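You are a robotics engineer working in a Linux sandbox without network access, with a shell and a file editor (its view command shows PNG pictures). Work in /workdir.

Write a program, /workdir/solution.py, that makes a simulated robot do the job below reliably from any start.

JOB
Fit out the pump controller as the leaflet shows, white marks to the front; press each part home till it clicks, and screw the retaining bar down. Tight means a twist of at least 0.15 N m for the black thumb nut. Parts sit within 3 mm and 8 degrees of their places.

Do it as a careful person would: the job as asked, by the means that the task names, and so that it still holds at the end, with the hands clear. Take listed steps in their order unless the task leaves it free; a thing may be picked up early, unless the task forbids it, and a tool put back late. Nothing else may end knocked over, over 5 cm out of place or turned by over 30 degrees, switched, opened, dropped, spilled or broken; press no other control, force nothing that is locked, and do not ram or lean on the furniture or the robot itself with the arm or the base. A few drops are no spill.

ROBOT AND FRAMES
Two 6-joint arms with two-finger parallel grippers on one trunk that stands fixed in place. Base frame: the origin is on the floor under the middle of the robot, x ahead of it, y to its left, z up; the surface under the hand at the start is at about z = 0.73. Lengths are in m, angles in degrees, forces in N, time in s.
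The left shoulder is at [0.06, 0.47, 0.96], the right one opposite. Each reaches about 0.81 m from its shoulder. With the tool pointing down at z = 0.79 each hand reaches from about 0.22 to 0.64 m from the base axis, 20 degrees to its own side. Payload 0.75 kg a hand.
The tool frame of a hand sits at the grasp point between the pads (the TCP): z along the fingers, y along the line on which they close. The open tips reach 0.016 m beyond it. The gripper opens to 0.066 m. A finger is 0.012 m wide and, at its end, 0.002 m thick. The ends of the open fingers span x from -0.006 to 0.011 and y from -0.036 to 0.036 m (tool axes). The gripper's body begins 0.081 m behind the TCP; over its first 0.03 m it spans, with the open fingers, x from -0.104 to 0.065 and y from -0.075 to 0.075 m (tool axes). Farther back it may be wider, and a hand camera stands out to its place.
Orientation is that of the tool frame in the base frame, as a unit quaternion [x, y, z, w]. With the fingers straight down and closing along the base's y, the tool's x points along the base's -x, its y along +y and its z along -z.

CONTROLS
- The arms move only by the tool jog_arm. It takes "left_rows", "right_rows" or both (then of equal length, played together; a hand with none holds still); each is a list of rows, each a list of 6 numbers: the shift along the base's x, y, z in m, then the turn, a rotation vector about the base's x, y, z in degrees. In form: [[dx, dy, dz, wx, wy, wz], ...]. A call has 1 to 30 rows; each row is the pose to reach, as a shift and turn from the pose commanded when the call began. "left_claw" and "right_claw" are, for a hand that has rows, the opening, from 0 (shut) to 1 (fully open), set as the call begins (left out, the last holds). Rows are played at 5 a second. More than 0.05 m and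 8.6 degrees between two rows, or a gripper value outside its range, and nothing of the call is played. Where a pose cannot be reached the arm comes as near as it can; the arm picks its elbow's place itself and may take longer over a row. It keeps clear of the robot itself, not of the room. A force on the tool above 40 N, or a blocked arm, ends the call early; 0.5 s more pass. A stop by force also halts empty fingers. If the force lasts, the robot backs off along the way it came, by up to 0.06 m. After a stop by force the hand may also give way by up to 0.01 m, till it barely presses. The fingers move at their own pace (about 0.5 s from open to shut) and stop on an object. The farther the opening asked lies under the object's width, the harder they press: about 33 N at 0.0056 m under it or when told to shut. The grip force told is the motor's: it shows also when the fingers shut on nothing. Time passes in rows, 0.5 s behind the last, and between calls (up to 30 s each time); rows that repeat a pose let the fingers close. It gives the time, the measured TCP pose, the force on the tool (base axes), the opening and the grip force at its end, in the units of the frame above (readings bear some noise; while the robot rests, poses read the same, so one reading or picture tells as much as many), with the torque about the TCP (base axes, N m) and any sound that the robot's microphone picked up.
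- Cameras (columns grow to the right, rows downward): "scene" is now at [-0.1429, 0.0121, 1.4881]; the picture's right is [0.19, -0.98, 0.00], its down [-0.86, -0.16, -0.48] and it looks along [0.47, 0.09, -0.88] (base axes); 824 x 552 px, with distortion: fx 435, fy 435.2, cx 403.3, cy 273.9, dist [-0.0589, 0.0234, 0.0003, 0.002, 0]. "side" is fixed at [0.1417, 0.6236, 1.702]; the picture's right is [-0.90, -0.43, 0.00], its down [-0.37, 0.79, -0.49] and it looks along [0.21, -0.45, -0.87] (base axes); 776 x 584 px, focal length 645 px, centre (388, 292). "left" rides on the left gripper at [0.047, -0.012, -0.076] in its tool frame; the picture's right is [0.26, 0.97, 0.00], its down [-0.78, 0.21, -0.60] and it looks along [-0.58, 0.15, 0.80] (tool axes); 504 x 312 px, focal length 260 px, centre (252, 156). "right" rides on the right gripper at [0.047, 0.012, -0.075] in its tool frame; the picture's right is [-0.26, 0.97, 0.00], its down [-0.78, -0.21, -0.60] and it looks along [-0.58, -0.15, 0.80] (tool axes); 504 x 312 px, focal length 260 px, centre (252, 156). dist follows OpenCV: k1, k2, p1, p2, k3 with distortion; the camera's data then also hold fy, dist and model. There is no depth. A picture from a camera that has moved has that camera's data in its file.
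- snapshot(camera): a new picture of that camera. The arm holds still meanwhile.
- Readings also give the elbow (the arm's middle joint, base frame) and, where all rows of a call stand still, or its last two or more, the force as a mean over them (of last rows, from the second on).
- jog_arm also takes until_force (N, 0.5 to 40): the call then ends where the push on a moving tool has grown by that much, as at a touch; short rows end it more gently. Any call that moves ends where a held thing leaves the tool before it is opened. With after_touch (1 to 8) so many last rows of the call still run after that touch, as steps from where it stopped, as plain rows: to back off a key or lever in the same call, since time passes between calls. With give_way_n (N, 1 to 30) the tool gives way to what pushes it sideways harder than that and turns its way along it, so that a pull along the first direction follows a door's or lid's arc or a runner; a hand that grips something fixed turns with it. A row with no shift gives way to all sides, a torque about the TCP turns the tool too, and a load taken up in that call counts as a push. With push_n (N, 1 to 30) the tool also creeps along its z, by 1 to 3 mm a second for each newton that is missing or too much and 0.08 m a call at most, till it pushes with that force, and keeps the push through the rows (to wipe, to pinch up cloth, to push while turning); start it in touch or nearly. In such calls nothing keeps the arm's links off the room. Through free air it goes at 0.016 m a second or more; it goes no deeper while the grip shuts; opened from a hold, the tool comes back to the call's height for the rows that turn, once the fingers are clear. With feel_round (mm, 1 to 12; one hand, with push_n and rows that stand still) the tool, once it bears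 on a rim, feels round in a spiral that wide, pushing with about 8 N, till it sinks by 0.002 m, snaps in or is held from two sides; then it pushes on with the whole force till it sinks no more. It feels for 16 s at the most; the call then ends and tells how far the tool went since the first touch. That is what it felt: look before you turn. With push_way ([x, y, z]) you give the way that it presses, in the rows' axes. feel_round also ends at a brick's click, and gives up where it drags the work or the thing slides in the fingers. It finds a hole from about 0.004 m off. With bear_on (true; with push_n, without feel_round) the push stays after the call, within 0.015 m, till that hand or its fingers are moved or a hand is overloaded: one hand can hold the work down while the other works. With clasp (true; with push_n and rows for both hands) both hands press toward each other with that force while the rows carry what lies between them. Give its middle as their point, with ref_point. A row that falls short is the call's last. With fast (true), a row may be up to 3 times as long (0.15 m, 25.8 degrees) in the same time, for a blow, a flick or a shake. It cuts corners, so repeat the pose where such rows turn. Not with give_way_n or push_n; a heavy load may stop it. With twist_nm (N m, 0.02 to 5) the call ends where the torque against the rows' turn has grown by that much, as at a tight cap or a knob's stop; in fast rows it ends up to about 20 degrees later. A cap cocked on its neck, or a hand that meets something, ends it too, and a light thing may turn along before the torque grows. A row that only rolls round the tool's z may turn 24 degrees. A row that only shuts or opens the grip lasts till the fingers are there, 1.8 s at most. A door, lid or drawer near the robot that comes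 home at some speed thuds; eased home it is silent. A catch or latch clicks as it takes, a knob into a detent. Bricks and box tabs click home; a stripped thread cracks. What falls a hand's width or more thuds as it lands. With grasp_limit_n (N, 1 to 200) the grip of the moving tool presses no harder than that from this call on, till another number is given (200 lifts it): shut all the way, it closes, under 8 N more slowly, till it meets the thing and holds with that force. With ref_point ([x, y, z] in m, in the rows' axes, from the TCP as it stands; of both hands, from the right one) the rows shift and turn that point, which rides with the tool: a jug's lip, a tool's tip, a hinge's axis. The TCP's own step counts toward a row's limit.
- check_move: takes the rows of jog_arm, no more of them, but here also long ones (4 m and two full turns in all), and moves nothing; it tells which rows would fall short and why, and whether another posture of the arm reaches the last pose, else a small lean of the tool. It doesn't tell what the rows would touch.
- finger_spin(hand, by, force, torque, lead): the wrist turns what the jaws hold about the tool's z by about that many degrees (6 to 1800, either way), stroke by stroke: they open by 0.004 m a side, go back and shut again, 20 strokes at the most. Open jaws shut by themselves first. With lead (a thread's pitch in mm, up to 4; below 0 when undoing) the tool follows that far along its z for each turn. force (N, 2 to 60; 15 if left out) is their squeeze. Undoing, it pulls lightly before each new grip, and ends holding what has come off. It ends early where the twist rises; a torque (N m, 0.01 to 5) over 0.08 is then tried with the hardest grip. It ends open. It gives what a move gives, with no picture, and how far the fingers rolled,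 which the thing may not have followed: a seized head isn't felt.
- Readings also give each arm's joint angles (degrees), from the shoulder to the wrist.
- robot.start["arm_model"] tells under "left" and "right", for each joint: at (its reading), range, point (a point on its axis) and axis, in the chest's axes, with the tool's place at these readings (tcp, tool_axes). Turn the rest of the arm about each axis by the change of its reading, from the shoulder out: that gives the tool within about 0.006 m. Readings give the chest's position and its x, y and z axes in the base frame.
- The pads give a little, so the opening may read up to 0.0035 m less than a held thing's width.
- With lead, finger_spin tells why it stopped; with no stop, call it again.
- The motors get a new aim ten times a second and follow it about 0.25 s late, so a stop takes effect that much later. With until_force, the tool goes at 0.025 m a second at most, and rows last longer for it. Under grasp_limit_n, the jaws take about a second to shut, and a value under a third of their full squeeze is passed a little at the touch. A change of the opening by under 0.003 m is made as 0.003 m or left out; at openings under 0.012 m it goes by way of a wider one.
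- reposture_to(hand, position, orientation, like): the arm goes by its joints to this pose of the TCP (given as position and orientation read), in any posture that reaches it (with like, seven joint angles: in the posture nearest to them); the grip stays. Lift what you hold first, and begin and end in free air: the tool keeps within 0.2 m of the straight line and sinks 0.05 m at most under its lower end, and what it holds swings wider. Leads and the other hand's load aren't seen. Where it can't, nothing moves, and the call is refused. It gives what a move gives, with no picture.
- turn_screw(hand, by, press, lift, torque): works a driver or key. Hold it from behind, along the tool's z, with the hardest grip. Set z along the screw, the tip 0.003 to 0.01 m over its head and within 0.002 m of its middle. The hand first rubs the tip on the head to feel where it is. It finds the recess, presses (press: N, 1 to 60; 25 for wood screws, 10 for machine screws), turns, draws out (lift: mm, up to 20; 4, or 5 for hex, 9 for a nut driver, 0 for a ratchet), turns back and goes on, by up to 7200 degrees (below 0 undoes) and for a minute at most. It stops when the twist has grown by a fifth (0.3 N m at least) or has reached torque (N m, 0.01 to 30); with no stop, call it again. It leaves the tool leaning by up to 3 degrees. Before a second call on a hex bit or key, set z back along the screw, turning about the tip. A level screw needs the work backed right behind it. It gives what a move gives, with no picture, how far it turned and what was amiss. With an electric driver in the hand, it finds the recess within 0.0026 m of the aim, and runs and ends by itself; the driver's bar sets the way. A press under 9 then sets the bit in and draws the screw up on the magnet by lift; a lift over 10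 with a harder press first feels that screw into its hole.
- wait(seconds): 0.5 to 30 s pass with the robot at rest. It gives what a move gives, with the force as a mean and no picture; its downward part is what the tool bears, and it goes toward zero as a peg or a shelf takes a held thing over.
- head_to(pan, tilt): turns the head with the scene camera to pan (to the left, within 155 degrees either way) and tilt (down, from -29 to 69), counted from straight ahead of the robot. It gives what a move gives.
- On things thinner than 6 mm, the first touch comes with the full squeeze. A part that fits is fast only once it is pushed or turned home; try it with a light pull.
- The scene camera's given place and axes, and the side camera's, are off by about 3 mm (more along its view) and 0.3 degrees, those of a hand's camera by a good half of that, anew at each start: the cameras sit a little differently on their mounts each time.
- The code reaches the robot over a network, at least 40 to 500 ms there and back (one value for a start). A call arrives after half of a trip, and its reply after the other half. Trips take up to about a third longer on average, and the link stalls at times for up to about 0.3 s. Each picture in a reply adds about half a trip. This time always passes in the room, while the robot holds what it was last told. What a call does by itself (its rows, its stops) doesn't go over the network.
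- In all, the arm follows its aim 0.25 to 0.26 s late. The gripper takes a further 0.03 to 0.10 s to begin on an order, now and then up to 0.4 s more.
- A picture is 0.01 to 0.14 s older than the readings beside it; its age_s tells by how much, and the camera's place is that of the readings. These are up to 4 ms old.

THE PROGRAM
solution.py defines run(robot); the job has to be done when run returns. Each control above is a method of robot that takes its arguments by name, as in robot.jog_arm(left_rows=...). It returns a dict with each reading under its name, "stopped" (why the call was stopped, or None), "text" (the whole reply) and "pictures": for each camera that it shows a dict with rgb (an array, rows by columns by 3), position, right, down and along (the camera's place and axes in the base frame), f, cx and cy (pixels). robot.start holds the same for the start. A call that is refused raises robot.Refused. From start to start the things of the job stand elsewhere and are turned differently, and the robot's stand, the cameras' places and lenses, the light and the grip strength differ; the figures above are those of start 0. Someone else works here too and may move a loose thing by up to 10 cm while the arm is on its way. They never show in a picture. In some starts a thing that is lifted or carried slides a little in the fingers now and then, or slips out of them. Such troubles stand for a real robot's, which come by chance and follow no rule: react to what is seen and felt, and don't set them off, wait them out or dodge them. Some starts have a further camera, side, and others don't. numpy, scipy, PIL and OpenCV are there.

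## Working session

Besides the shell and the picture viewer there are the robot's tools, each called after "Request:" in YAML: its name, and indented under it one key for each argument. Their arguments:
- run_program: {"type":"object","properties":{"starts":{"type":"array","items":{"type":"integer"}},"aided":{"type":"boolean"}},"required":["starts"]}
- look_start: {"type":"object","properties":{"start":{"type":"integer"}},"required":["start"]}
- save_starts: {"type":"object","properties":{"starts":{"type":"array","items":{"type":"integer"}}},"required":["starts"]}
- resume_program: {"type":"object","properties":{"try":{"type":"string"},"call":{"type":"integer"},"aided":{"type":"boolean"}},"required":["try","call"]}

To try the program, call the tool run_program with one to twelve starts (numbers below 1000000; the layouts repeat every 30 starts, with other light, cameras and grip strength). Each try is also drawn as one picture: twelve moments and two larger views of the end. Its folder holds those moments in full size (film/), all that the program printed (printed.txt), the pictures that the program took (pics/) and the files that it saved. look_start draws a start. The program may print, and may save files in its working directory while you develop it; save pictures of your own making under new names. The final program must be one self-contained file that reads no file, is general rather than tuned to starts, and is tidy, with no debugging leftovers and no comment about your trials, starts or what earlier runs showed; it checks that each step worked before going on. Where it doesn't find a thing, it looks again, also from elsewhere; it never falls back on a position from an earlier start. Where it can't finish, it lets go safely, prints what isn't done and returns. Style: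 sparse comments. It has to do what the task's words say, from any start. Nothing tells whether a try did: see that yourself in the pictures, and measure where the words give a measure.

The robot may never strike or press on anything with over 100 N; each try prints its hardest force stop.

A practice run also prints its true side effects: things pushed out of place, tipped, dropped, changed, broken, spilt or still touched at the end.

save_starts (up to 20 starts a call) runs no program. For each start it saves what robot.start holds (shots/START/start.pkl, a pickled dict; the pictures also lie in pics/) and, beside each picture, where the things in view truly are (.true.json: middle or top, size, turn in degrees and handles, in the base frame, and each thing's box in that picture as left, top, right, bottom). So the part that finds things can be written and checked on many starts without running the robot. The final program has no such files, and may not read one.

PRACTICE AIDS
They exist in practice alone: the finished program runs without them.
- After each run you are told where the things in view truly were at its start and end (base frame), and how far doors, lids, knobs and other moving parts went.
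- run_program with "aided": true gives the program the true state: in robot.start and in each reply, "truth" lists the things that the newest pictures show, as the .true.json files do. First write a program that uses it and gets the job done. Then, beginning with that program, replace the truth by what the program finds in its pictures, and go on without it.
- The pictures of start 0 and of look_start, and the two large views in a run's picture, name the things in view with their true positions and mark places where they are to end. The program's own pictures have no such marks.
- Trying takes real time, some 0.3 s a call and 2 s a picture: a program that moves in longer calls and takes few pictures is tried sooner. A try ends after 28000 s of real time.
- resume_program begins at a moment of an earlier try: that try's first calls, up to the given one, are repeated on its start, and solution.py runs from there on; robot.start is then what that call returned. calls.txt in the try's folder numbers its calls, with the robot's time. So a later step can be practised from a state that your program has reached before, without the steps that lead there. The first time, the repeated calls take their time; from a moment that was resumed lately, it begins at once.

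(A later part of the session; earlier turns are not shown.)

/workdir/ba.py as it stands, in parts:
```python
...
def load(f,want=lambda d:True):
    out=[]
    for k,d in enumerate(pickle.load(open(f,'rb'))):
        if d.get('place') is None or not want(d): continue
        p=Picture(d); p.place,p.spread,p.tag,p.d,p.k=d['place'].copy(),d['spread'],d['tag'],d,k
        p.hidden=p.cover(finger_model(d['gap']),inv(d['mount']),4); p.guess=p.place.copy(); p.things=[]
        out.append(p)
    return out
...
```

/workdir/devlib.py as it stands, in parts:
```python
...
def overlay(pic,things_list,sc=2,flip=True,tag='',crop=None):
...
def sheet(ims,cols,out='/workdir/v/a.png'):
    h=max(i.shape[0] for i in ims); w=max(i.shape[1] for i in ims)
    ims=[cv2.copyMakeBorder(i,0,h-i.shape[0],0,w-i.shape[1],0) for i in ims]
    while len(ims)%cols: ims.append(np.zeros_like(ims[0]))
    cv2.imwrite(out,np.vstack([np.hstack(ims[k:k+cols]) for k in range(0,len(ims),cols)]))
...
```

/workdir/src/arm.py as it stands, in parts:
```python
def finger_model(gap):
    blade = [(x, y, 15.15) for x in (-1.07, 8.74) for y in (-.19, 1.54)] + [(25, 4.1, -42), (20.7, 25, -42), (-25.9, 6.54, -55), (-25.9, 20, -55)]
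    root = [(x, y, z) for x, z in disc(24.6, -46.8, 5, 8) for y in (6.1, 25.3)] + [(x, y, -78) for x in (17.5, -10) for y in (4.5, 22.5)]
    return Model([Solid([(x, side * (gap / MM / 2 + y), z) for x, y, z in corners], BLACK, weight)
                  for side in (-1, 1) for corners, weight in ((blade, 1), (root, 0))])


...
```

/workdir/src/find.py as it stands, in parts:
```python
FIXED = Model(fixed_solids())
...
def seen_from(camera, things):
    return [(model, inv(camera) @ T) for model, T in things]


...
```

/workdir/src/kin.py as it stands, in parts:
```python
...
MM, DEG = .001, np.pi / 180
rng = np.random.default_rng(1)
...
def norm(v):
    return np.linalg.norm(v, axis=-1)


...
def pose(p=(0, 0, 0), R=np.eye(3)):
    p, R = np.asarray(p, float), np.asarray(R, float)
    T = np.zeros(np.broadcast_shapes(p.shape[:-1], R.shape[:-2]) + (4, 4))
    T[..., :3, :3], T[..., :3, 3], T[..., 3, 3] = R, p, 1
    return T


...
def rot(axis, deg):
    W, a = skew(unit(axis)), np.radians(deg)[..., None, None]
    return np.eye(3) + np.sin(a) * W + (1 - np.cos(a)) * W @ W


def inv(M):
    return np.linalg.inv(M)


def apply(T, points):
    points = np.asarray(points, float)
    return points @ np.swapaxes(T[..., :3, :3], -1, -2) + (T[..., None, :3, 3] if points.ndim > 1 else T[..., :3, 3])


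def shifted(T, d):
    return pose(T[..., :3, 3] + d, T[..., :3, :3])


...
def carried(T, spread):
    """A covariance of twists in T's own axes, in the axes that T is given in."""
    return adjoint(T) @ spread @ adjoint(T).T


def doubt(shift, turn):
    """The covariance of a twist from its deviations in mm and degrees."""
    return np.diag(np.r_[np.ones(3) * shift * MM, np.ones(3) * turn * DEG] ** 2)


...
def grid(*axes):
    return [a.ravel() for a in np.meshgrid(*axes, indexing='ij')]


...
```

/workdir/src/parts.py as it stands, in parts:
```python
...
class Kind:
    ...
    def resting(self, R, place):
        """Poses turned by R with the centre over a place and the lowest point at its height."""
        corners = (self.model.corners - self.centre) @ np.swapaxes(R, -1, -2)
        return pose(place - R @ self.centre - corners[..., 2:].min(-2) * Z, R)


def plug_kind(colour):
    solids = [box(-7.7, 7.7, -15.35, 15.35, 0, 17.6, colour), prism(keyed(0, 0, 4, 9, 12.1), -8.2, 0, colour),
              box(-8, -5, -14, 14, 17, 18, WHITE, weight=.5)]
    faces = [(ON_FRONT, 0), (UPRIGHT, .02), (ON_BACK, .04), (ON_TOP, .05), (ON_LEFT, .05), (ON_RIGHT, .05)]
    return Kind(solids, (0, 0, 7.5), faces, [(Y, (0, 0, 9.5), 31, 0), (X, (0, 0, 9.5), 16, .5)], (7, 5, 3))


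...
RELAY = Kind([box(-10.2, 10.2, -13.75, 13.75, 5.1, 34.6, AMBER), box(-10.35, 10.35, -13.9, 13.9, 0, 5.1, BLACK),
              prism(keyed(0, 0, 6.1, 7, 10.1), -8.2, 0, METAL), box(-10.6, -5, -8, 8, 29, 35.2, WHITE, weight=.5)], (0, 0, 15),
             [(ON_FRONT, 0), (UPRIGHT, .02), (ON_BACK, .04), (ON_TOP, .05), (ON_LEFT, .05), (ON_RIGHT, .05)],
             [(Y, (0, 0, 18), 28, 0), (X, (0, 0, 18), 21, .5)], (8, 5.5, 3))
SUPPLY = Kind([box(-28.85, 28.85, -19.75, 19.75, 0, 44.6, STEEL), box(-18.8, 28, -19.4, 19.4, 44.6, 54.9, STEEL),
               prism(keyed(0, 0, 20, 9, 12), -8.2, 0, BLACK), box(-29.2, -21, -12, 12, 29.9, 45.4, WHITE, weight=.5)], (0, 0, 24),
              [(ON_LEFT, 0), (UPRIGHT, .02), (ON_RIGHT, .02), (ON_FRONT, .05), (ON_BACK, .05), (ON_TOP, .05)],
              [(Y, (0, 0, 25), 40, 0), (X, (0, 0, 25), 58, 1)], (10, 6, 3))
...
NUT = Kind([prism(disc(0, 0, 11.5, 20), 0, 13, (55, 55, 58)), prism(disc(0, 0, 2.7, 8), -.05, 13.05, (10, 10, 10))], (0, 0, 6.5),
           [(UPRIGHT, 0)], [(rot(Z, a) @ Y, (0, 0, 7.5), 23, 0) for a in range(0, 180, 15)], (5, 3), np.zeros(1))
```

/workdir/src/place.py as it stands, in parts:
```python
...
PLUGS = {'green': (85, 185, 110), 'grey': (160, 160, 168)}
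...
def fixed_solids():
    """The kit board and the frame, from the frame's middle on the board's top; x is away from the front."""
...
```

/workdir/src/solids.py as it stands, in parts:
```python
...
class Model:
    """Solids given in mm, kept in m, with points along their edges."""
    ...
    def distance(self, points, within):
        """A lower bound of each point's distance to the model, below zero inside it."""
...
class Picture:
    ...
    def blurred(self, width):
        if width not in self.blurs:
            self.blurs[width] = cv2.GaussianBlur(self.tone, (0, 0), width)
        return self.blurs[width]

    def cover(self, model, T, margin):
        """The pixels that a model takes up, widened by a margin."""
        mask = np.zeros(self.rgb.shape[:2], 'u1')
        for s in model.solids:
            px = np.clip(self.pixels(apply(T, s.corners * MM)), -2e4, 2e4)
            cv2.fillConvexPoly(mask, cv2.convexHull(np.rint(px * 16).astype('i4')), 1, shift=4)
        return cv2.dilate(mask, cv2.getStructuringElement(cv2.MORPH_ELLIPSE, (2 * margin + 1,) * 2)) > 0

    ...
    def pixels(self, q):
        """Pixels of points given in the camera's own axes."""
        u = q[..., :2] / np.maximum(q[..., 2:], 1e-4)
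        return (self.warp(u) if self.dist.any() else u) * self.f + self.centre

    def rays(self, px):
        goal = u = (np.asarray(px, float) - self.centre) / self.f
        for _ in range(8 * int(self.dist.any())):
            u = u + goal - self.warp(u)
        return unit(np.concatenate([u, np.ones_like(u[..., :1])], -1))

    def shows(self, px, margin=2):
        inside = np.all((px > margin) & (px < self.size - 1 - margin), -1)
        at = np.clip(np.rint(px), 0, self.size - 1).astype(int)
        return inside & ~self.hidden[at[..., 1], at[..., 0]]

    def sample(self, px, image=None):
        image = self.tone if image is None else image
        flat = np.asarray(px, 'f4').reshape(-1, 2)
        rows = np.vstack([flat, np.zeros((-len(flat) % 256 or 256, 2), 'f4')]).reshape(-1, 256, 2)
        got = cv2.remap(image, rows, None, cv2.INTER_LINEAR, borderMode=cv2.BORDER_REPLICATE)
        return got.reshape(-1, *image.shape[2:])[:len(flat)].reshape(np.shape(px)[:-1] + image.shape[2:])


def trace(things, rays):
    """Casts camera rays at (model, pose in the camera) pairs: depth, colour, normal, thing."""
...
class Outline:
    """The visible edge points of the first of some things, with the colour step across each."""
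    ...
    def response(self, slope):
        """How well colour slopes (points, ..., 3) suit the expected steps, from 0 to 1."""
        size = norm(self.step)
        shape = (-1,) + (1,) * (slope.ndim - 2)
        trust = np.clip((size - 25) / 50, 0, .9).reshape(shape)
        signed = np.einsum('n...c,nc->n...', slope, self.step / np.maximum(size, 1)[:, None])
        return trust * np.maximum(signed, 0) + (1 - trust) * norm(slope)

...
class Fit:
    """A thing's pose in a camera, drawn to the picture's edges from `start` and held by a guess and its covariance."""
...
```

```bash
cd /workdir && cat src/parts.py src/find.py src/base.py; cat build.py devlib.py x/spy.py x/collect.py
```

```text
PAD_X, TIP = 3.8 * MM, 15.15 * MM
UPRIGHT, ON_FRONT, ON_BACK, ON_LEFT, ON_RIGHT, ON_TOP = np.eye(3), rot(Y, -90), rot(Y, 90), rot(X, -90), rot(X, 90), rot(X, 180)


class Kind:
    """A part's shape in its seated axes, the faces it may rest on with their oddness, and the ways to grip it."""

    def __init__(self, solids, centre, faces, grips, depths, yaws=np.arange(0, 360, 15)):
        self.model, self.centre, self.faces, self.yaws = Model(solids), np.array(centre) * MM, faces, yaws
        self.skin = self.model.skin(6)
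        self.radius = norm(self.skin - self.centre).max()
        self.grips, self.depths = grips, depths

    def holds(self):
        """Tool poses in the part's axes, with the width gripped and a cost for each."""
        poses, widths, costs = [], [], []
        for axis, point, width, cost in self.grips:
            side, angle, depth = grid([-1, 1], np.arange(0, 360, 7.5), np.arange(len(self.depths)))
            y, z = np.outer(side, axis), rot(axis, angle) @ -Z
            T = pose(np.array(point) * MM, np.stack([np.cross(y, z), y, z], -1))
            T = T @ pose(np.outer(np.array(self.depths)[depth] * MM - TIP, Z) - PAD_X * X)
            free = self.model.distance(apply(T, hand_points((width + 4) * MM)), MM).min(-1) > 0
            poses += [T[free]]
            widths += [width * MM] * free.sum()
            costs += [cost + (depth[free] / (len(self.depths) - 1)) ** 2 * 2.5]
        return np.concatenate(poses), np.array(widths), np.concatenate(costs)

    def resting(self, R, place):
        """Poses turned by R with the centre over a place and the lowest point at its height."""
        corners = (self.model.corners - self.centre) @ np.swapaxes(R, -1, -2)
        return pose(place - R @ self.centre - corners[..., 2:].min(-2) * Z, R)


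def plug_kind(colour):
    solids = [box(-7.7, 7.7, -15.35, 15.35, 0, 17.6, colour), prism(keyed(0, 0, 4, 9, 12.1), -8.2, 0, colour),
              box(-8, -5, -14, 14, 17, 18, WHITE, weight=.5)]
    faces = [(ON_FRONT, 0), (UPRIGHT, .02), (ON_BACK, .04), (ON_TOP, .05), (ON_LEFT, .05), (ON_RIGHT, .05)]
    return Kind(solids, (0, 0, 7.5), faces, [(Y, (0, 0, 9.5), 31, 0), (X, (0, 0, 9.5), 16, .5)], (7, 5, 3))


def card_kind(colour):
    solids = [box(-49.9, 49.9, -1, 1, 0, 88.1, (25, 75, 45)), box(-30, 21.6, -6.8, 6.8, 85, 105.8, colour),
              box(-30.4, -20.8, -7.4, 7.4, 92.2, 106.8, WHITE)]
    grips = [(Y, (x, 0, 96), 14, cost) for x, cost in ((-4, 0), (-13, .5), (9, .5))] + [(X, (-4.4, 0, 99), 52, 6)]
    return Kind(solids, (-1, 0, 58), [(rot(X, 86.2), 0), (rot(X, -86.2), 0)], grips, (9, 6))


AMBER, STEEL = (185, 135, 60), (185, 185, 190)
RELAY = Kind([box(-10.2, 10.2, -13.75, 13.75, 5.1, 34.6, AMBER), box(-10.35, 10.35, -13.9, 13.9, 0, 5.1, BLACK),
              prism(keyed(0, 0, 6.1, 7, 10.1), -8.2, 0, METAL), box(-10.6, -5, -8, 8, 29, 35.2, WHITE, weight=.5)], (0, 0, 15),
             [(ON_FRONT, 0), (UPRIGHT, .02), (ON_BACK, .04), (ON_TOP, .05), (ON_LEFT, .05), (ON_RIGHT, .05)],
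             [(Y, (0, 0, 18), 28, 0), (X, (0, 0, 18), 21, .5)], (8, 5.5, 3))
SUPPLY = Kind([box(-28.85, 28.85, -19.75, 19.75, 0, 44.6, STEEL), box(-18.8, 28, -19.4, 19.4, 44.6, 54.9, STEEL),
               prism(keyed(0, 0, 20, 9, 12), -8.2, 0, BLACK), box(-29.2, -21, -12, 12, 29.9, 45.4, WHITE, weight=.5)], (0, 0, 24),
              [(ON_LEFT, 0), (UPRIGHT, .02), (ON_RIGHT, .02), (ON_FRONT, .05), (ON_BACK, .05), (ON_TOP, .05)],
              [(Y, (0, 0, 25), 40, 0), (X, (0, 0, 25), 58, 1)], (10, 6, 3))
BAR = Kind([box(-9, 9, -102, 102, 0, 8, (215, 215, 220))] + [prism(disc(0, y, 3.2, 8), -.05, 8.05, BLACK) for y in (-92, 92)], (0, 0, 4),
           [(UPRIGHT, 0), (ON_FRONT, .05)], [(X, (0, y, 4), 18, (y / 25) ** 2) for y in range(-64, 65, 16)], (4.5, 3), np.arange(0, 180, 5))
NUT = Kind([prism(disc(0, 0, 11.5, 20), 0, 13, (55, 55, 58)), prism(disc(0, 0, 2.7, 8), -.05, 13.05, (10, 10, 10))], (0, 0, 6.5),
           [(UPRIGHT, 0)], [(rot(Z, a) @ Y, (0, 0, 7.5), 23, 0) for a in range(0, 180, 15)], (5, 3), np.zeros(1))


FIXED = Model(fixed_solids())
TABLE_Z = .73


def find_frame(pic):
    """The frame's pose in the base frame and how well it fits, from a picture of the scene camera."""
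    x, y = np.meshgrid(np.arange(.1, .9, .004), np.arange(-.7, .7, .004), indexing='ij')
    px = pic.pixels(apply(inv(pic.told), np.stack([x, y, x * 0 + TABLE_Z + .034], -1)))
    r, g, b = np.moveaxis(pic.sample(px, pic.rgb).astype('f4'), -1, 0)
    green = ((g > 1.25 * r + 4) & (g > 1.12 * b + 4) & pic.shows(px)).astype('f4')
    u, v = np.meshgrid(*[np.arange(-.2, .201, .004)] * 2, indexing='ij')
    guesses = []
    for yaw in range(-45, 46, 5):
        out = (np.abs(np.stack([u, v], -1) @ rot(Z, yaw)[:2, :2]) - [.075, .165]).max(-1)
        match = cv2.filter2D(green, -1, (1. * (out < .02) - 2 * (out < .02) * (out > 0)).astype('f4'), borderType=cv2.BORDER_CONSTANT)
        guesses.append((match.max(), yaw, x.flat[match.argmax()], y.flat[match.argmax()]))
    fits = [best_fit(pic, [(FIXED, inv(pic.told) @ pose([x, y, TABLE_Z + .01], rot(Z, yaw)))], doubt([15, 15, 5], [.3, .3, 3]))
            for _, yaw, x, y in sorted(guesses)[-2:]]
    fit = max(fits, key=lambda f: f.score)
    T = pic.told @ fit.pose
    return pose(T[:3, 3], rot(Z, np.arctan2(T[1, 0], T[0, 0]) / DEG)), fit.score


def seen_from(camera, things):
    return [(model, inv(camera) @ T) for model, T in things]


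def blobs(pic, things):
    """For each look of part, the likeliest places on the board where the picture shows more than the known things."""
    cell = 2 * MM
    x, y = np.meshgrid(np.arange(-.22, .25, cell), np.arange(-.56, .56, cell), indexing='ij')
    q = apply(inv(pic.place), np.stack([x, y, x * 0 + .012], -1))
    px = pic.pixels(q)
    shown = pic.shows(px) & (q[..., 2] > .02)
    due = np.zeros(q.shape, 'f4')
    due[shown] = np.nan_to_num(np.vstack([trace(seen_from(pic.place, things), rays)[1] for rays in np.array_split(unit(q[shown]), 8)]))
    tone = np.log(pic.sample(px, cv2.GaussianBlur(pic.rgb.astype('f4'), (0, 0), .7)) + 12)
    board, table = (cv2.erode(np.all(due == colour, -1).astype('u1'), np.ones((3, 3))) > 0 for colour in (BLUE, TABLE))
    if board.sum() < 500:
        return {}
    tone -= np.median(tone[board], 0) - np.log(np.add(BLUE, 12))
    strange = np.zeros(x.shape, 'f4')
    for ground in board, table:
        if ground.any():
            usual = np.median(tone[ground], 0)
            off = np.where(ground[..., None], tone - usual, rng.normal(size=tone.shape) * .3)
            off -= (cv2.medianBlur(np.clip(off * 128 + 128, 0, 255).astype('u1'), 61) - 128.) / 128
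            light = off.mean(-1)
            strange += ground * np.clip(np.hypot(norm(off - light[..., None]) / .12, light / .3) - .6, 0, 1)
    r, g, b = np.moveaxis(tone, -1, 0)

    def above(value, limit, width):
        return np.clip((value - limit) / width + .5, 0, 1)

    green, amber, dark = above(g - np.maximum(r, b), .2, .15), above(r - b, .62, .25), above(-tone.max(-1), -4.62, .2)
    plain = (1 - above(np.abs(r - b - .03), .28, .15)) * (1 - green)
    fresh = np.maximum(strange, shown * ~board * ~table * above(norm(tone - np.log(due + 12)), .8, .3) * .5)
    looks = {'green': (green * fresh, 9, .5), 'amber': (amber * fresh, 11, .3), 'grey': (plain * (1 - dark) * strange, 9, 1.2),
             'steel': ((1 - green) * (1 - amber) * (1 - .5 * dark) * strange, 24, .5), 'black': (dark * plain * fresh, 8, 1.2)}
    found = {}
    for name, (share, radius, apart) in looks.items():
        inner, outer = (cv2.GaussianBlur(share.astype('f4'), (0, 0), k * radius * MM / cell) for k in (.55, 1.4))
        match = inner - apart * outer
        tops = np.flatnonzero((match > .1) & (match == cv2.dilate(match, np.ones((radius + 1,) * 2))))
        found[name] = [(np.array([x.flat[i], y.flat[i], 0]), match.flat[i]) for i in tops[np.argsort(-match.flat[tops])][:6]]
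    return found


PARK = {'left': pose([.27, .44, 1.08], DOWN), 'right': pose([.25, -.56, 1.08], DOWN)}
BODY = Model([box(-300, 180, -700, 700, 600, 835, BLACK, 0)] + [prism(disc(60, y, 95, 8), 835, 985, BLACK, 0) for y in (-470, 470)]
             + [box(-300, 180, -700, 700, 600, 601, BLACK)])
AROUND = Model([box(210, 450, 0, 460, -10, 260, WHITE), box(205, 450, -310, 0, -10, 125, WHITE, 0),
                box(215, 450, -700, -310, -10, 50, WHITE, 0), box(-600, 600, 600, 700, -10, 900, WHITE, 0)])
LEANS = np.unique((lambda az, lean, roll: rot(Z, az) @ rot(Y, lean) @ rot(Z, roll - az) @ DOWN)(
    *grid(np.arange(0, 360, 30), [0, 15, 30, 45], np.arange(0, 360, 22.5))).round(9), axis=0)


class Bench:
    """The two arms and what is known of the things on the board."""

    def __init__(self, robot):
        self.robot, self.base = robot, pose()
        self.arms = {hand: Arm(robot, hand) for hand in HANDS}

    def room(self):
        return Room([(FIXED, pose()), (AROUND, pose()), (BODY, self.base)] + self.extra)

    def set_up(self):
        for hand, arm in self.arms.items():
            arm.reposture(solve(hand, PARK[hand]))
        for pan, tilt in (self.robot.start['head pan, tilt'], (0, 52), (25, 55), (-25, 55)):
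            self.robot.head_to(pan=pan, tilt=tilt)
            frame, score = find_frame(self.overview())
            if score > .4:
                break
        else:
            raise Trouble('the controller frame was not found')
        self.base = inv(frame)
        for hand, arm in self.arms.items():
            arm.sense = Sense(hand, self.base, arm.sense.mount)

    def overview(self):
        return Picture(self.robot.snapshot(camera='scene')['pictures']['scene'])

    def park(self, arm):
        arm.travel(self.base @ PARK[arm.hand], self.room())

    def look(self, arm):
        """A picture from the hand, placed on the board by the fixed things that it shows."""
        pic = arm.snap()
        fit = best_fit(pic, [(FIXED, inv(pic.place))], pic.spread)
        pic.placed = fit.score > .42 and fit.length > 250 and fit.surprise < 25
        if pic.placed:
            arm.sense.learn(arm.q, inv(fit.measured), fit.noise)
            pic.place, pic.spread = inv(fit.pose), inv(inv(pic.spread) + fit.knowledge)
        pic.fit = fit
        return pic

    def view(self, arm, point, distance, wish=lambda T: 0, margin=.012):
        """Goes to where the hand's camera sees a point between the finger tips."""
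        T = pose(point - distance * (LEANS @ [-.15, 0, 1]), LEANS)
        T = T[arm.slack(T) > 3]
        cost = np.abs(arm.sense.joints(T) - arm.q).max(1) / DEG * .3 + wish(T)
        room = self.room()
        for some in np.array_split(T[np.argsort(cost)], len(T) // 20 + 1):
            for goal in some[arm.clearance(some, room, load=arm.load, within=margin + MM) > margin] if len(some) else ():
                return arm.travel(goal, room)
        raise Trouble('the %s hand cannot look there' % arm.hand)
import sys
mods=open('/workdir/src/ORDER').read().split()
s=''.join(open(f'/workdir/src/{m}.py').read() for m in mods)
for f in sys.argv[1:]: s+='\n\n'+open(f).read()
compile(s,'solution.py','exec')
open('/workdir/solution.py','w').write(s)
print(len(s.splitlines()),'lines')
import pickle,sys,time,os
MODS=open('/workdir/src/ORDER').read().split()
for f in MODS: exec(compile(open(f'/workdir/src/{f}.py').read(),f'/workdir/src/{f}.py','exec'))
def overlay(pic,things_list,sc=2,flip=True,tag='',crop=None):
    im=cv2.resize(np.ascontiguousarray(pic.rgb[...,::-1]),None,fx=sc,fy=sc,interpolation=cv2.INTER_CUBIC)
    for k,things in enumerate(things_list):
        o=Outline(pic,things,most=4000)
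        for p,c in zip(o.px,o.crease):
            u=np.rint((p+.5)*sc-.5).astype(int); im[u[1],u[0]]=[(255,0,255),(0,0,255),(255,255,0)][k%3] if not c else (0,255,255)
    if crop is not None:
        c,w=crop; im=cv2.getRectSubPix(im,(w,w),tuple(float(v) for v in np.rint((np.array(c)+.5)*sc)-.5))
    if flip: im=im[::-1,::-1].copy()
    cv2.putText(im,tag,(4,14),0,0.45,(0,255,255),1)
    return im
def sheet(ims,cols,out='/workdir/v/a.png'):
    h=max(i.shape[0] for i in ims); w=max(i.shape[1] for i in ims)
    ims=[cv2.copyMakeBorder(i,0,h-i.shape[0],0,w-i.shape[1],0) for i in ims]
    while len(ims)%cols: ims.append(np.zeros_like(ims[0]))
    cv2.imwrite(out,np.vstack([np.hstack(ims[k:k+cols]) for k in range(0,len(ims),cols)]))
np.set_printoptions(suppress=True,linewidth=200,precision=3)
import pickle, time, traceback
class Spy:
    def __init__(s, r): s.r=r; s.start=r.start; s.Refused=r.Refused; s.calls=[]; s.lastpic=None
    def __getattr__(s, n):
        def f(**k):
            a=getattr(s.r,n)(**k)
            if n=='snapshot': s.lastpic=dict(a['pictures'][k['camera']],cam=k['camera'])
            if 'truth' in a: s.truth=a['truth']
            s.calls.append((n,k,{x:v for x,v in a.items() if x not in('pictures','truth')}))
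            return a
        return f
def run(robot):
    spy=Spy(robot); b=Bench(spy); out=[]; t0=time.time()
    b.extra=[(Model([box(-30,80,205,412,0,108,BLACK),box(-116,-94,205,415,0,22,BLACK)]),pose())]
    def keep(p,tag,arm=None): out.append(dict(spy.lastpic,tag=tag,place=getattr(p,'place',None),spread=getattr(p,'spread',None),mount=arm and arm.sense.mount,gap=arm and arm.gap))
    try:
        b.set_up(); keep(None,'scene'); out[-1]['base']=b.base
        truth=spy.truth; truth=truth['things'] if isinstance(truth,dict) else truth
        F=[t for t in robot.start['truth'] if t['name']=='controller frame'][0]['centre']; o=np.array([F[0],F[1],.74]); out[-1]['things']=truth
        loose=[(t['name'],np.array(t['centre'])-o,t) for t in truth if any(w in t['name'] for w in('terminal','relay','supply','nut'))]
        for n,c,t in loose:
            r=max(t['size'])*600; b.extra.append((Model([box(-r,r,-r,r,0,(t['foot_top_z'][1]-.74)*1000,BLACK)]),pose([c[0],c[1],0])))
        arm=b.arms['right']
        def steep(T): return 100*(T[:,:3,:3]@unit([-.3,0,1]))[:,2]
        for pt,d in (((0,-.1,.03),.14),):
            b.view(arm,np.array(pt),d,steep,.025); p=b.look(arm); keep(p,'cal',arm); print('cal',round(p.fit.score,2),round(p.fit.surprise,1))
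        for n,c,t in sorted(loose,key=lambda l:-l[1][1]):
            try: b.view(arm,c,.11 if 'supply' in n else .075,steep,.015)
            except Trouble as e: print(e); continue
            p=b.look(arm); keep(p,n,arm); out[-1]['c']=c; out[-1]['things']=spy.truth; out[-1]['truth']=t; out[-1]['o']=o
        for pt in ((0,-.25,.1),(.02,-.25,.1),(.02,-.26,.08),(-.1,-.3,.09),(-.1,-.3,.08),(-.101,-.302,.08)):
            T=pose(pt,DOWN if arm.slack(pose(pt,DOWN))>4 else rot(Y,-30)@DOWN)
            arm.travel(T,b.room())
            e=[np.round(gap_between(arm.tool,T),1)]
            for k in range(3): arm.settle(T,0,1); e.append(np.round(gap_between(arm.tool,T),1))
            print(*e)
    except Exception: traceback.print_exc()
    pickle.dump(out,open('pics.pkl','wb'))
    print([(i,c[2]['stopped']) for i,c in enumerate(spy.calls) if c[2]['stopped']],len(spy.calls),arm.reply['time'],round(time.time()-t0),time.ctime(t0))
```

View /workdir/start0/pics/000_scene.png

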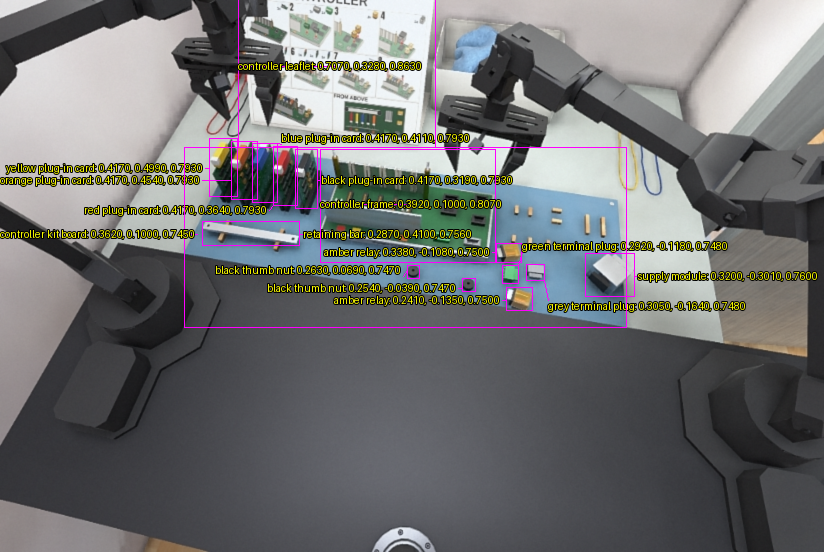

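```bash
cd /workdir && head -c 5000 table.txt; echo; python -c "
import pickle
d=pickle.load(open('runs/013_start3/pics.pkl','rb'))
for x in d: print(x['tag'], [k for k in x])
for t in d[0]['things']: print(t)
"; cat views.py crops.py
```

```text
== 0 ['scene', 'right', 'left', 'side'] [10.7, 61.2] [0.3417, 0.3433, 1.0278] [0.3515, -0.0184, 0.9643] [-0.0001, -0.0001, 0.9601] 435.0 260.5 260.5
    amber relay [0.241, -0.135, 0.75] [0.028, 0.021, 0.043] -10.0 90 [0.74, 0.761] [] 
    amber relay [0.338, -0.108, 0.75] [0.028, 0.021, 0.043] 18.0 90 [0.74, 0.761] [] 
    black plug-in card [0.417, 0.319, 0.793] [0.014, 0.1, 0.106] -90.0 1 [0.74, 0.846] [] 
    black thumb nut [0.254, -0.039, 0.747] [0.023, 0.023, 0.014] 102.0 0 [0.74, 0.754] [] 
    black thumb nut [0.263, 0.069, 0.747] [0.023, 0.023, 0.014] 46.0 0 [0.74, 0.754] [] 
    blue plug-in card [0.417, 0.411, 0.793] [0.014, 0.1, 0.106] 90.0 1 [0.74, 0.846] [] 
    controller frame [0.392, 0.1, 0.807] [0.34, 0.16, 0.135] -90.0 0 [0.74, 0.875] [] 
    controller kit board [0.362, 0.1, 0.745] [0.88, 0.33, 0.03] -90.0 0 [0.73, 0.76] [] 
    controller leaflet [0.707, 0.328, 0.863] [0.42, 0.193, 0.265] -90.0 0 [0.73, 0.995] [] 
    green terminal plug [0.292, -0.118, 0.748] [0.031, 0.016, 0.026] 179.0 90 [0.74, 0.756] [] 
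    grey terminal plug [0.305, -0.164, 0.748] [0.031, 0.016, 0.026] 92.0 90 [0.74, 0.756] [] 
    orange plug-in card [0.417, 0.454, 0.793] [0.014, 0.1, 0.106] -90.0 1 [0.74, 0.846] [] 
    red plug-in card [0.417, 0.364, 0.793] [0.014, 0.1, 0.106] -90.0 1 [0.74, 0.846] [] 
    retaining bar [0.287, 0.41, 0.756] [0.204, 0.018, 0.008] -90.0 0 [0.752, 0.76] [] 
    supply module [0.32, -0.301, 0.76] [0.04, 0.058, 0.063] -42.0 90 [0.74, 0.78] [] 
    yellow plug-in card [0.417, 0.499, 0.793] [0.014, 0.1, 0.106] -90.0 1 [0.74, 0.846] [] 
== 1 ['scene', 'right', 'left', 'side'] [-10.8, 49.0] [0.2626, 0.1213, 1.0919] [0.3819, -0.1662, 0.9661] [-0.0001, -0.0, 0.96] 402.9 260.5 260.5
    amber relay [0.389, -0.328, 0.75] [0.028, 0.021, 0.043] -80.0 90 [0.74, 0.761] [] 
    amber relay [0.504, -0.234, 0.75] [0.028, 0.021, 0.043] 171.0 90 [0.74, 0.761] [] 
    black plug-in card [0.517, 0.219, 0.793] [0.014, 0.1, 0.106] -90.0 1 [0.74, 0.846] [] 
    black thumb nut [0.366, -0.177, 0.747] [0.023, 0.023, 0.014] -131.0 0 [0.74, 0.754] [] 
    black thumb nut [0.435, -0.25, 0.747] [0.023, 0.023, 0.014] -130.0 0 [0.74, 0.754] [] 
    blue plug-in card [0.517, 0.311, 0.793] [0.014, 0.1, 0.106] 90.0 1 [0.74, 0.846] [] 
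    controller frame [0.492, 0.0, 0.807] [0.34, 0.16, 0.135] -90.0 0 [0.74, 0.875] [] 
    controller kit board [0.462, 0.0, 0.745] [0.88, 0.33, 0.03] -90.0 0 [0.73, 0.76] [] 
    green terminal plug [0.352, -0.019, 0.748] [0.031, 0.016, 0.026] -84.0 90 [0.74, 0.756] [] 
    grey terminal plug [0.545, -0.33, 0.748] [0.031, 0.016, 0.026] -169.0 90 [0.74, 0.756] [] 
    orange plug-in card [0.517, 0.354, 0.793] [0.014, 0.1, 0.106] -90.0 1 [0.74, 0.846] [] 
    red plug-in card [0.517, 0.264, 0.793] [0.014, 0.1, 0.106] -90.0 1 [0.74, 0.846] [] 
    retaining bar [0.387, 0.31, 0.756] [0.204, 0.018, 0.008] -90.0 0 [0.752, 0.76] [] 
    supply module [0.472, -0.413, 0.76] [0.04, 0.058, 0.063] 73.0 90 [0.74, 0.78] [] 
    yellow plug-in card [0.517, 0.399, 0.793] [0.014, 0.1, 0.106] -90.0 1 [0.74, 0.846] [] 
== 2 ['scene', 'right', 'left', 'side'] [14.5, 53.7] [0.358, 0.2158, 1.0685] [0.2772, -0.0801, 1.0719] [-0.0001, 0.0002, 0.96] 399.6 260.5 260.5
    amber relay [0.389, -0.24, 0.75] [0.028, 0.021, 0.043] -70.0 90 [0.74, 0.761] [] 
    amber relay [0.402, -0.142, 0.75] [0.028, 0.021, 0.043] 169.0 90 [0.74, 0.761] [] 
    black plug-in card [0.417, 0.319, 0.793] [0.014, 0.1, 0.106] -90.0 1 [0.74, 0.846] [] 
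    black thumb nut [0.253, -0.102, 0.747] [0.023, 0.023, 0.014] 125.0 0 [0.74, 0.754] [] 
    black thumb nut [0.316, -0.245, 0.747] [0.023, 0.023, 0.014] -143.0 0 [0.74, 0.754] [] 
    blue plug-in card [0.417, 0.411, 0.793] [0.014, 0.1, 0.106] 90.0 1 [0.74, 0.846] [] 
    controller frame [0.392, 0.1, 0.807] [0.34, 0.16, 0.135] -90.0 0 [0.74, 0.875] [] 
    controller kit board [0.362, 0.1, 0.745] [0.88, 0.33, 0.03] -90.0 0 [0.73, 0.76] [] 
    controller leaflet [0.707, 0.328, 0.863] [0.42, 0.193, 0.265] -90.0 0 [0.73, 0.995] [] 
    green terminal plug [0.313, -0.157, 0.748] [0.031, 0.016, 0.026] -136.0 90 [0.74, 0.756] [] 
    grey terminal plug [0.243, -0.239, 0.748] [0.031, 0.016, 0.026] 104.0 90 [0.74, 0.756] [] 
    orange plug-in card [0.417, 0.454, 0.793] [0.014, 0.1, 0.106] -90.0 1 [0.74, 0.846] [] 
    red plug-in card [0.417, 0.364, 0.793] [0.014, 0.1, 0.106] -90.0 1 [0.74, 0.846] [] 
    retaining bar [0.287, 0.41, 0.756] [0.204, 0.018, 0.008] -90.0 0 [0.752, 0.76] [] 
    supply module [0.275, -0.327, 0.76] [0.04, 0.058, 0.063] -72.0 90 [0.74, 0.78] [] 
    yellow plug-in card [0.417, 0.499, 0.793] [0.014, 0.1, 0.106] -90.0 1 [0.74, 0.846] [] 
== 3 ['scene', 'right', 'left', 'side'] [-7.2, 50.3] [0.273, 0.0958, 1.0736] [0.3281, -0.129, 1.0081] [0.0, -0.0001, 0.9601] 387.7 260.5 260.5
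    amber relay [0.549, -0.248, 0.75] [0.028, 0.021, 0.043] 151.0 90 [0.74, 0.761] [] 
    amber relay [0.619, -0.247, 0.75] [0.028, 0.021, 0.043] -77.0 90 [0.74, 0.761] [] 
    black plug
scene ['position', 'right', 'down', 'along', 'f', 'cx', 'cy', 'fy', 'dist', 'model', 'age_s', 'rgb', 'cam', 'tag', 'place', 'spread', 'mount', 'gap', 'base', 'things']
cal ['position', 'right', 'down', 'along', 'f', 'cx', 'cy', 'age_s', 'rgb', 'cam', 'tag', 'place', 'spread', 'mount', 'gap']
green terminal plug ['position', 'right', 'down', 'along', 'f', 'cx', 'cy', 'age_s', 'rgb', 'cam', 'tag', 'place', 'spread', 'mount', 'gap', 'c', 'things', 'truth', 'o']
amber relay ['position', 'right', 'down', 'along', 'f', 'cx', 'cy', 'age_s', 'rgb', 'cam', 'tag', 'place', 'spread', 'mount', 'gap', 'c', 'things', 'truth', 'o']
amber relay ['position', 'right', 'down', 'along', 'f', 'cx', 'cy', 'age_s', 'rgb', 'cam', 'tag', 'place', 'spread', 'mount', 'gap', 'c', 'things', 'truth', 'o']
grey terminal plug ['position', 'right', 'down', 'along', 'f', 'cx', 'cy', 'age_s', 'rgb', 'cam', 'tag', 'place', 'spread', 'mount', 'gap', 'c', 'things', 'truth', 'o']
black thumb nut ['position', 'right', 'down', 'along', 'f', 'cx', 'cy', 'age_s', 'rgb', 'cam', 'tag', 'place', 'spread', 'mount', 'gap', 'c', 'things', 'truth', 'o']
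black thumb nut ['position', 'right', 'down', 'along', 'f', 'cx', 'cy', 'age_s', 'rgb', 'cam', 'tag', 'place', 'spread', 'mount', 'gap', 'c', 'things', 'truth', 'o']
supply module ['position', 'right', 'down', 'along', 'f', 'cx', 'cy', 'age_s', 'rgb', 'cam', 'tag', 'place', 'spread', 'mount', 'gap', 'c', 'things', 'truth', 'o']
{'name': 'retaining bar', 'centre': [0.487, 0.31, 0.756], 'size': [0.204, 0.018, 0.008], 'yaw': -90.0, 'tilt': 0, 'foot_top_z': [0.752, 0.76]}
{'name': 'red plug-in card', 'centre': [0.617, 0.264, 0.793], 'size': [0.014, 0.1, 0.106], 'yaw': -90.0, 'tilt': 1, 'foot_top_z': [0.74, 0.846]}
{'name': 'yellow plug-in card', 'centre': [0.617, 0.399, 0.793], 'size': [0.014, 0.1, 0.106], 'yaw': -90.0, 'tilt': 1, 'foot_top_z': [0.74, 0.846]}
{'name': 'blue plug-in card', 'centre': [0.617, 0.311, 0.793], 'size': [0.014, 0.1, 0.106], 'yaw': 90.0, 'tilt': 1, 'foot_top_z': [0.74, 0.846]}
{'name': 'black plug-in card', 'centre': [0.617, 0.219, 0.793], 'size': [0.014, 0.1, 0.106], 'yaw': -90.0, 'tilt': 1, 'foot_top_z': [0.74, 0.846]}
{'name': 'orange plug-in card', 'centre': [0.617, 0.354, 0.793], 'size': [0.014, 0.1, 0.106], 'yaw': -90.0, 'tilt': 1, 'foot_top_z': [0.74, 0.846]}
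{'name': 'supply module', 'centre': [0.679, -0.38, 0.772], 'size': [0.04, 0.058, 0.063], 'yaw': -64.0, 'tilt': 2, 'foot_top_z': [0.74, 0.805]}
{'name': 'amber relay', 'centre': [0.619, -0.247, 0.75], 'size': [0.028, 0.021, 0.043], 'yaw': -77.0, 'tilt': 90, 'foot_top_z': [0.74, 0.761]}
{'name': 'amber relay', 'centre': [0.549, -0.248, 0.75], 'size': [0.028, 0.021, 0.043], 'yaw': 151.0, 'tilt': 90, 'foot_top_z': [0.74, 0.761]}
{'name': 'green terminal plug', 'centre': [0.478, -0.088, 0.748], 'size': [0.031, 0.016, 0.026], 'yaw': 125.0, 'tilt': 90, 'foot_top_z': [0.74, 0.756]}
{'name': 'grey terminal plug', 'centre': [0.439, -0.289, 0.748], 'size': [0.031, 0.016, 0.026], 'yaw': -85.0, 'tilt': 90, 'foot_top_z': [0.74, 0.756]}
{'name': 'black thumb nut', 'centre': [0.505, -0.318, 0.747], 'size': [0.023, 0.023, 0.014], 'yaw': -95.0, 'tilt': 0, 'foot_top_z': [0.74, 0.754]}
{'name': 'black thumb nut', 'centre': [0.564, -0.35, 0.747], 'size': [0.023, 0.023, 0.014], 'yaw': -34.0, 'tilt': 0, 'foot_top_z': [0.74, 0.754]}
import sys,pickle,cv2,numpy as np
# views.py pkl out cols scale idx...
P=pickle.load(open(sys.argv[1],'rb')); out,cols,sc=sys.argv[2],int(sys.argv[3]),float(sys.argv[4])
ims=[]
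for k in sys.argv[5:]:
    p=P[int(k)]; i=p['rgb'][...,::-1]
    if p['cam'] in('left','right'): i=i[::-1,::-1]
    i=cv2.resize(i,None,fx=sc,fy=sc,interpolation=cv2.INTER_CUBIC).copy()
    cv2.putText(i,k+' '+p['cam']+' '+str(p.get('tag',''))[:40],(4,14),0,0.45,(0,255,255),1); ims.append(i)
h=max(i.shape[0] for i in ims); w=max(i.shape[1] for i in ims)
ims=[cv2.copyMakeBorder(i,0,h-i.shape[0],0,w-i.shape[1],0) for i in ims]
while len(ims)%cols: ims.append(np.zeros_like(ims[0]))
cv2.imwrite(out,np.vstack([np.hstack(ims[k:k+cols]) for k in range(0,len(ims),cols)]))
from devlib import *
# crops.py pkl word cols size widthmm
P=pickle.load(open(sys.argv[1],'rb')) if ',' not in sys.argv[1] else sum((pickle.load(open(f,'rb')) for f in sys.argv[1].split(',')),[])
ims=[]; S=int(sys.argv[4])
for k,d in enumerate(P):
    if sys.argv[2] not in d['tag']: continue
    p=Picture(d); c=d['c'] if 'c' in d else np.array(eval(d['tag'])); q=apply(inv(d['place']),c); u=p.pixels(q); s=S/(float(sys.argv[5])*MM*260/q[2])
    im=cv2.warpAffine(np.ascontiguousarray(p.rgb[...,::-1]),np.array([[-s,0,S/2+s*u[0]],[0,-s,S/2+s*u[1]]]),(S,S),flags=cv2.INTER_CUBIC)
    cv2.putText(im,f'{k} '+d['tag'],(4,14),0,.45,(0,255,255),1); ims.append(im)
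sheet(ims,int(sys.argv[3]))
```

```bash
cd /workdir && cat >> src/find.py <<'EOF'


GROUND = Model(fixed_solids()[:3])


def at_centre(kind, T, shift, turn):
    """A covariance in a part's own axes from deviations along and about the board's axes at its centre."""
    return carried(inv(T) @ pose(apply(T, kind.centre)), doubt(shift, turn))


def lowest(kind, T):
    """How far a part is above the board or the table."""
    return GROUND.distance(apply(T, kind.skin), .05).min()


def colour_match(pic, things):
    """The share of the first thing's visible surface that has its colour, whatever the shading."""
    model, T = things[0]
    px = np.argwhere(pic.cover(model, T, 0) & ~pic.hidden)[:, ::-1]
    px = px[::len(px) // 700 + 1]
    if len(px) < 20:
        return 0
    _, due, _, thing = trace(things, pic.rays(px))
    off = (np.log(pic.sample(px, pic.rgb) + 20.) - pic.cast - np.log(due + 20))[thing == 0]
    light = off.mean(1)
    return np.exp(-.5 * (norm(off - light[:, None]) / .25) ** 2 - .5 * ((light + .15) / .5) ** 4).mean() if len(off) else 0


def locate(pic, kind, place, others, reach=.014):
    """The best fit of a part that rests near a place, in any of its resting poses."""
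    camera = inv(pic.place)
    place = np.r_[place[:2], 0 if np.all(np.abs(place[:2] - [-.03, 0]) < [.172, .447]) else -.01]
    blur = float(np.clip(np.round(.0018 * pic.f[0] / norm(apply(camera, place))), 2, 4))
    shifts = np.c_[tuple(grid(*[np.arange(-reach, reach + MM, .002)] * 2, [0]))]
    guesses = []
    for R, odd in kind.faces:
        for T in kind.resting(rot(Z, kind.yaws) @ R, place):
            edges = Outline(pic, seen_from(pic.place, [(kind.model, T), (GROUND, pose())]), most=60)
            if len(edges.px) > 20:
                px = pic.pixels(apply(camera @ T, edges.points)[:, None] + shifts @ camera[:3, :3].T)
                step = edges.across[:, None] * blur
                r = edges.response(pic.sample(px + step, pic.blurred(blur)) - pic.sample(px - step, pic.blurred(blur)))
                score = edges.weights @ np.where(pic.shows(px), r / (r + 25), .15) / edges.weights.sum()
                guesses.append((score.max() - odd / 2, odd, shifted(T, shifts[score.argmax()])))
    fits = []
    for _, odd, T in sorted(guesses, key=lambda g: -g[0])[:10]:
        things = seen_from(pic.place, [(kind.model, T)] + others)
        for doubts, odder in (([3, 3, .7], [1, 1, 10]), 0), (([3, 3, 3], [7, 7, 10]), .04):
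            fit = Fit(pic, things, at_centre(kind, T, *doubts), spans=(7, 4, 2.5, 2))
            fit.on_board = pic.place @ fit.pose
            fit.colour = colour_match(pic, [(kind.model, fit.pose)] + things[1:])
            fit.merit = fit.score + .5 * fit.colour - odd - odder - .003 * fit.surprise
            fits.append(fit)
    return max(fits, key=lambda f: f.merit, default=None)
EOF
cat > t.py <<'EOF'
from devlib import *
K={'green':plug_kind(PLUGS['green']),'grey':plug_kind(PLUGS['grey']),'relay':RELAY,'supply':SUPPLY,'nut':NUT}
ims=[]
for f in sys.argv[1:]:
    P=pickle.load(open(f'runs/{f}/pics.pkl','rb'))
    for d in P:
        if 'c' not in d: continue
        k=[v for n,v in K.items() if n in d['tag']][0]
        p=Picture(d); p.place=d['place']; p.hidden=p.cover(finger_model(d['gap']),inv(d['mount']),4); p.cast=np.zeros(3)
        t=time.time()
        c=d['c']+np.r_[rng.uniform(-.006,.006,2),0]
        fit=locate(p,k,c,[(FIXED,pose())])
        T=fit.on_board; cc=k.model.corners; mid=apply(T,(cc.min(0)+cc.max(0))/2)
        yaw=np.arctan2(T[1,1],T[0,1])/DEG
        print(f[4:],d['tag'][:12].ljust(12),'%.2f %.2f %.2f'%(fit.score,fit.colour,fit.merit),np.round((mid-d['c'])/MM,1),'up',np.round(T[2,:3],2),'dyaw %.1f'%((yaw-d['truth']['yaw']+180)%360-180),d['truth']['tilt'],'%.1fs'%(time.time()-t))
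        q=apply(inv(p.place),d['c']); sc=2 if 'supply' not in d['tag'] else 1.5
        ims.append(overlay(p,[seen_from(p.place,[(k.model,T),(FIXED,pose())])],sc=sc,crop=(p.pixels(q),250),tag=f[4:]+' %.2f'%fit.score))
sheet(ims,7)
EOF
python t.py 013_start3 013_start4 013_start12 013_start13
```

```text
start3 green termin 0.46 0.86 0.89 [-0.5 -0.1  0.2] up [ 1. -0. -0.] dyaw 179.6 90 0.8s
start3 amber relay  0.70 0.70 1.00 [-0.5 -0.8  3.3] up [ 1.    0.03 -0.01] dyaw 179.9 90 1.0s
start3 amber relay  0.69 0.54 0.96 [ 0.  -0.6  1.4] up [ 1.   -0.    0.01] dyaw -179.9 90 1.0s
start3 grey termina 0.75 0.98 1.20 [-0.3 -0.6  1.9] up [ 1.    0.   -0.01] dyaw -179.5 90 0.8s
start3 black thumb  0.67 0.55 0.94 [-0.2 -0.4 -0.5] up [-0. -0.  1.] dyaw -171.9 0 0.0s
start3 black thumb  0.64 0.71 0.99 [ 0.1 -0.7 -0.4] up [-0. -0.  1.] dyaw 124.4 0 0.0s
start3 supply modul 0.53 0.92 0.97 [ 0.2 -1.4 -0. ] up [-0.02  0.01  1.  ] dyaw 179.8 2 1.4s
start4 green termin 0.49 0.80 0.89 [-0.4 -0.1 -0.2] up [1. 0. 0.] dyaw -179.1 90 0.9s
start4 grey termina 0.74 0.99 1.24 [-0.1  0.2  0.1] up [ 1.  0. -0.] dyaw 179.6 90 0.8s
start4 amber relay  0.62 0.68 0.96 [-0.1 -0.2  0.8] up [ 1. -0.  0.] dyaw 179.4 90 0.9s
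start4 black thumb  0.76 0.36 0.93 [-0.5 -0.9 -0.6] up [-0. -0.  1.] dyaw 20.8 0 0.0s
start4 black thumb  0.76 0.65 1.09 [-0.6 -1.2 -0.7] up [ 0.   -0.01  1.  ] dyaw -160.9 0 0.0s
start4 amber relay  0.67 0.72 1.02 [-0.  -0.4  0.7] up [ 1.    0.01 -0.  ] dyaw 179.8 90 1.0s
start4 supply modul 0.62 0.97 1.03 [ 0.2 -0.7 -0.6] up [-0.14 -0.97  0.18] dyaw 178.1 80 1.1s
start12 grey termina 0.79 0.97 1.23 [-1.  -0.8 -1.4] up [ 1.   -0.04 -0.04] dyaw -179.9 90 0.9s
start12 green termin 0.57 0.82 0.97 [-0.7  0.2 -0.1] up [1. 0. 0.] dyaw 179.4 90 0.9s
start12 amber relay  0.76 0.70 1.11 [ 0.  -0.4  0.8] up [ 1. -0. -0.] dyaw -179.7 90 1.0s
start12 amber relay  0.52 0.55 0.77 [ 0.4 -1.1 -0. ] up [-0.01  0.    1.  ] dyaw -179.4 3 1.0s
start12 black thumb  0.72 0.83 1.13 [-0.4 -0.3 -0.4] up [ 0. -0.  1.] dyaw -64.9 0 0.0s
start12 black thumb  0.75 0.87 1.18 [ 0.2 -0.5 -0.4] up [-0. -0.  1.] dyaw 157.1 0 0.0s
start12 supply modul 0.70 0.77 1.09 [ 0.5 -1.2 -0.9] up [-0. -1.  0.] dyaw 30.6 90 1.1s
start13 green termin 0.51 0.82 0.92 [-0.2 -0.9 -0. ] up [ 1.  0. -0.] dyaw -178.9 90 0.8s
start13 amber relay  0.74 0.52 0.96 [0.6 0.1 1.1] up [ 1.    0.04 -0.03] dyaw -179.8 90 1.0s
start13 black thumb  0.74 0.42 0.95 [-0.2 -0.3 -0.4] up [ 0. -0.  1.] dyaw 5.9 0 0.0s
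start13 grey termina 0.69 0.96 1.17 [-0.9 -1.  -0.2] up [ 1.  0. -0.] dyaw -179.1 90 0.8s
start13 black thumb  0.75 0.61 1.05 [-0.2 -0.7 -0.3] up [ 0. -0.  1.] dyaw 60.9 0 0.0s
start13 amber relay  0.75 0.73 1.07 [ 0.4 -0.7  2.4] up [ 1.   -0.01 -0.03] dyaw 179.8 90 0.9s
start13 supply modul 0.60 0.95 1.02 [ 0.6 -1.  -2.6] up [-0.11 -0.99 -0.1 ] dyaw 178.6 97 1.0s
```

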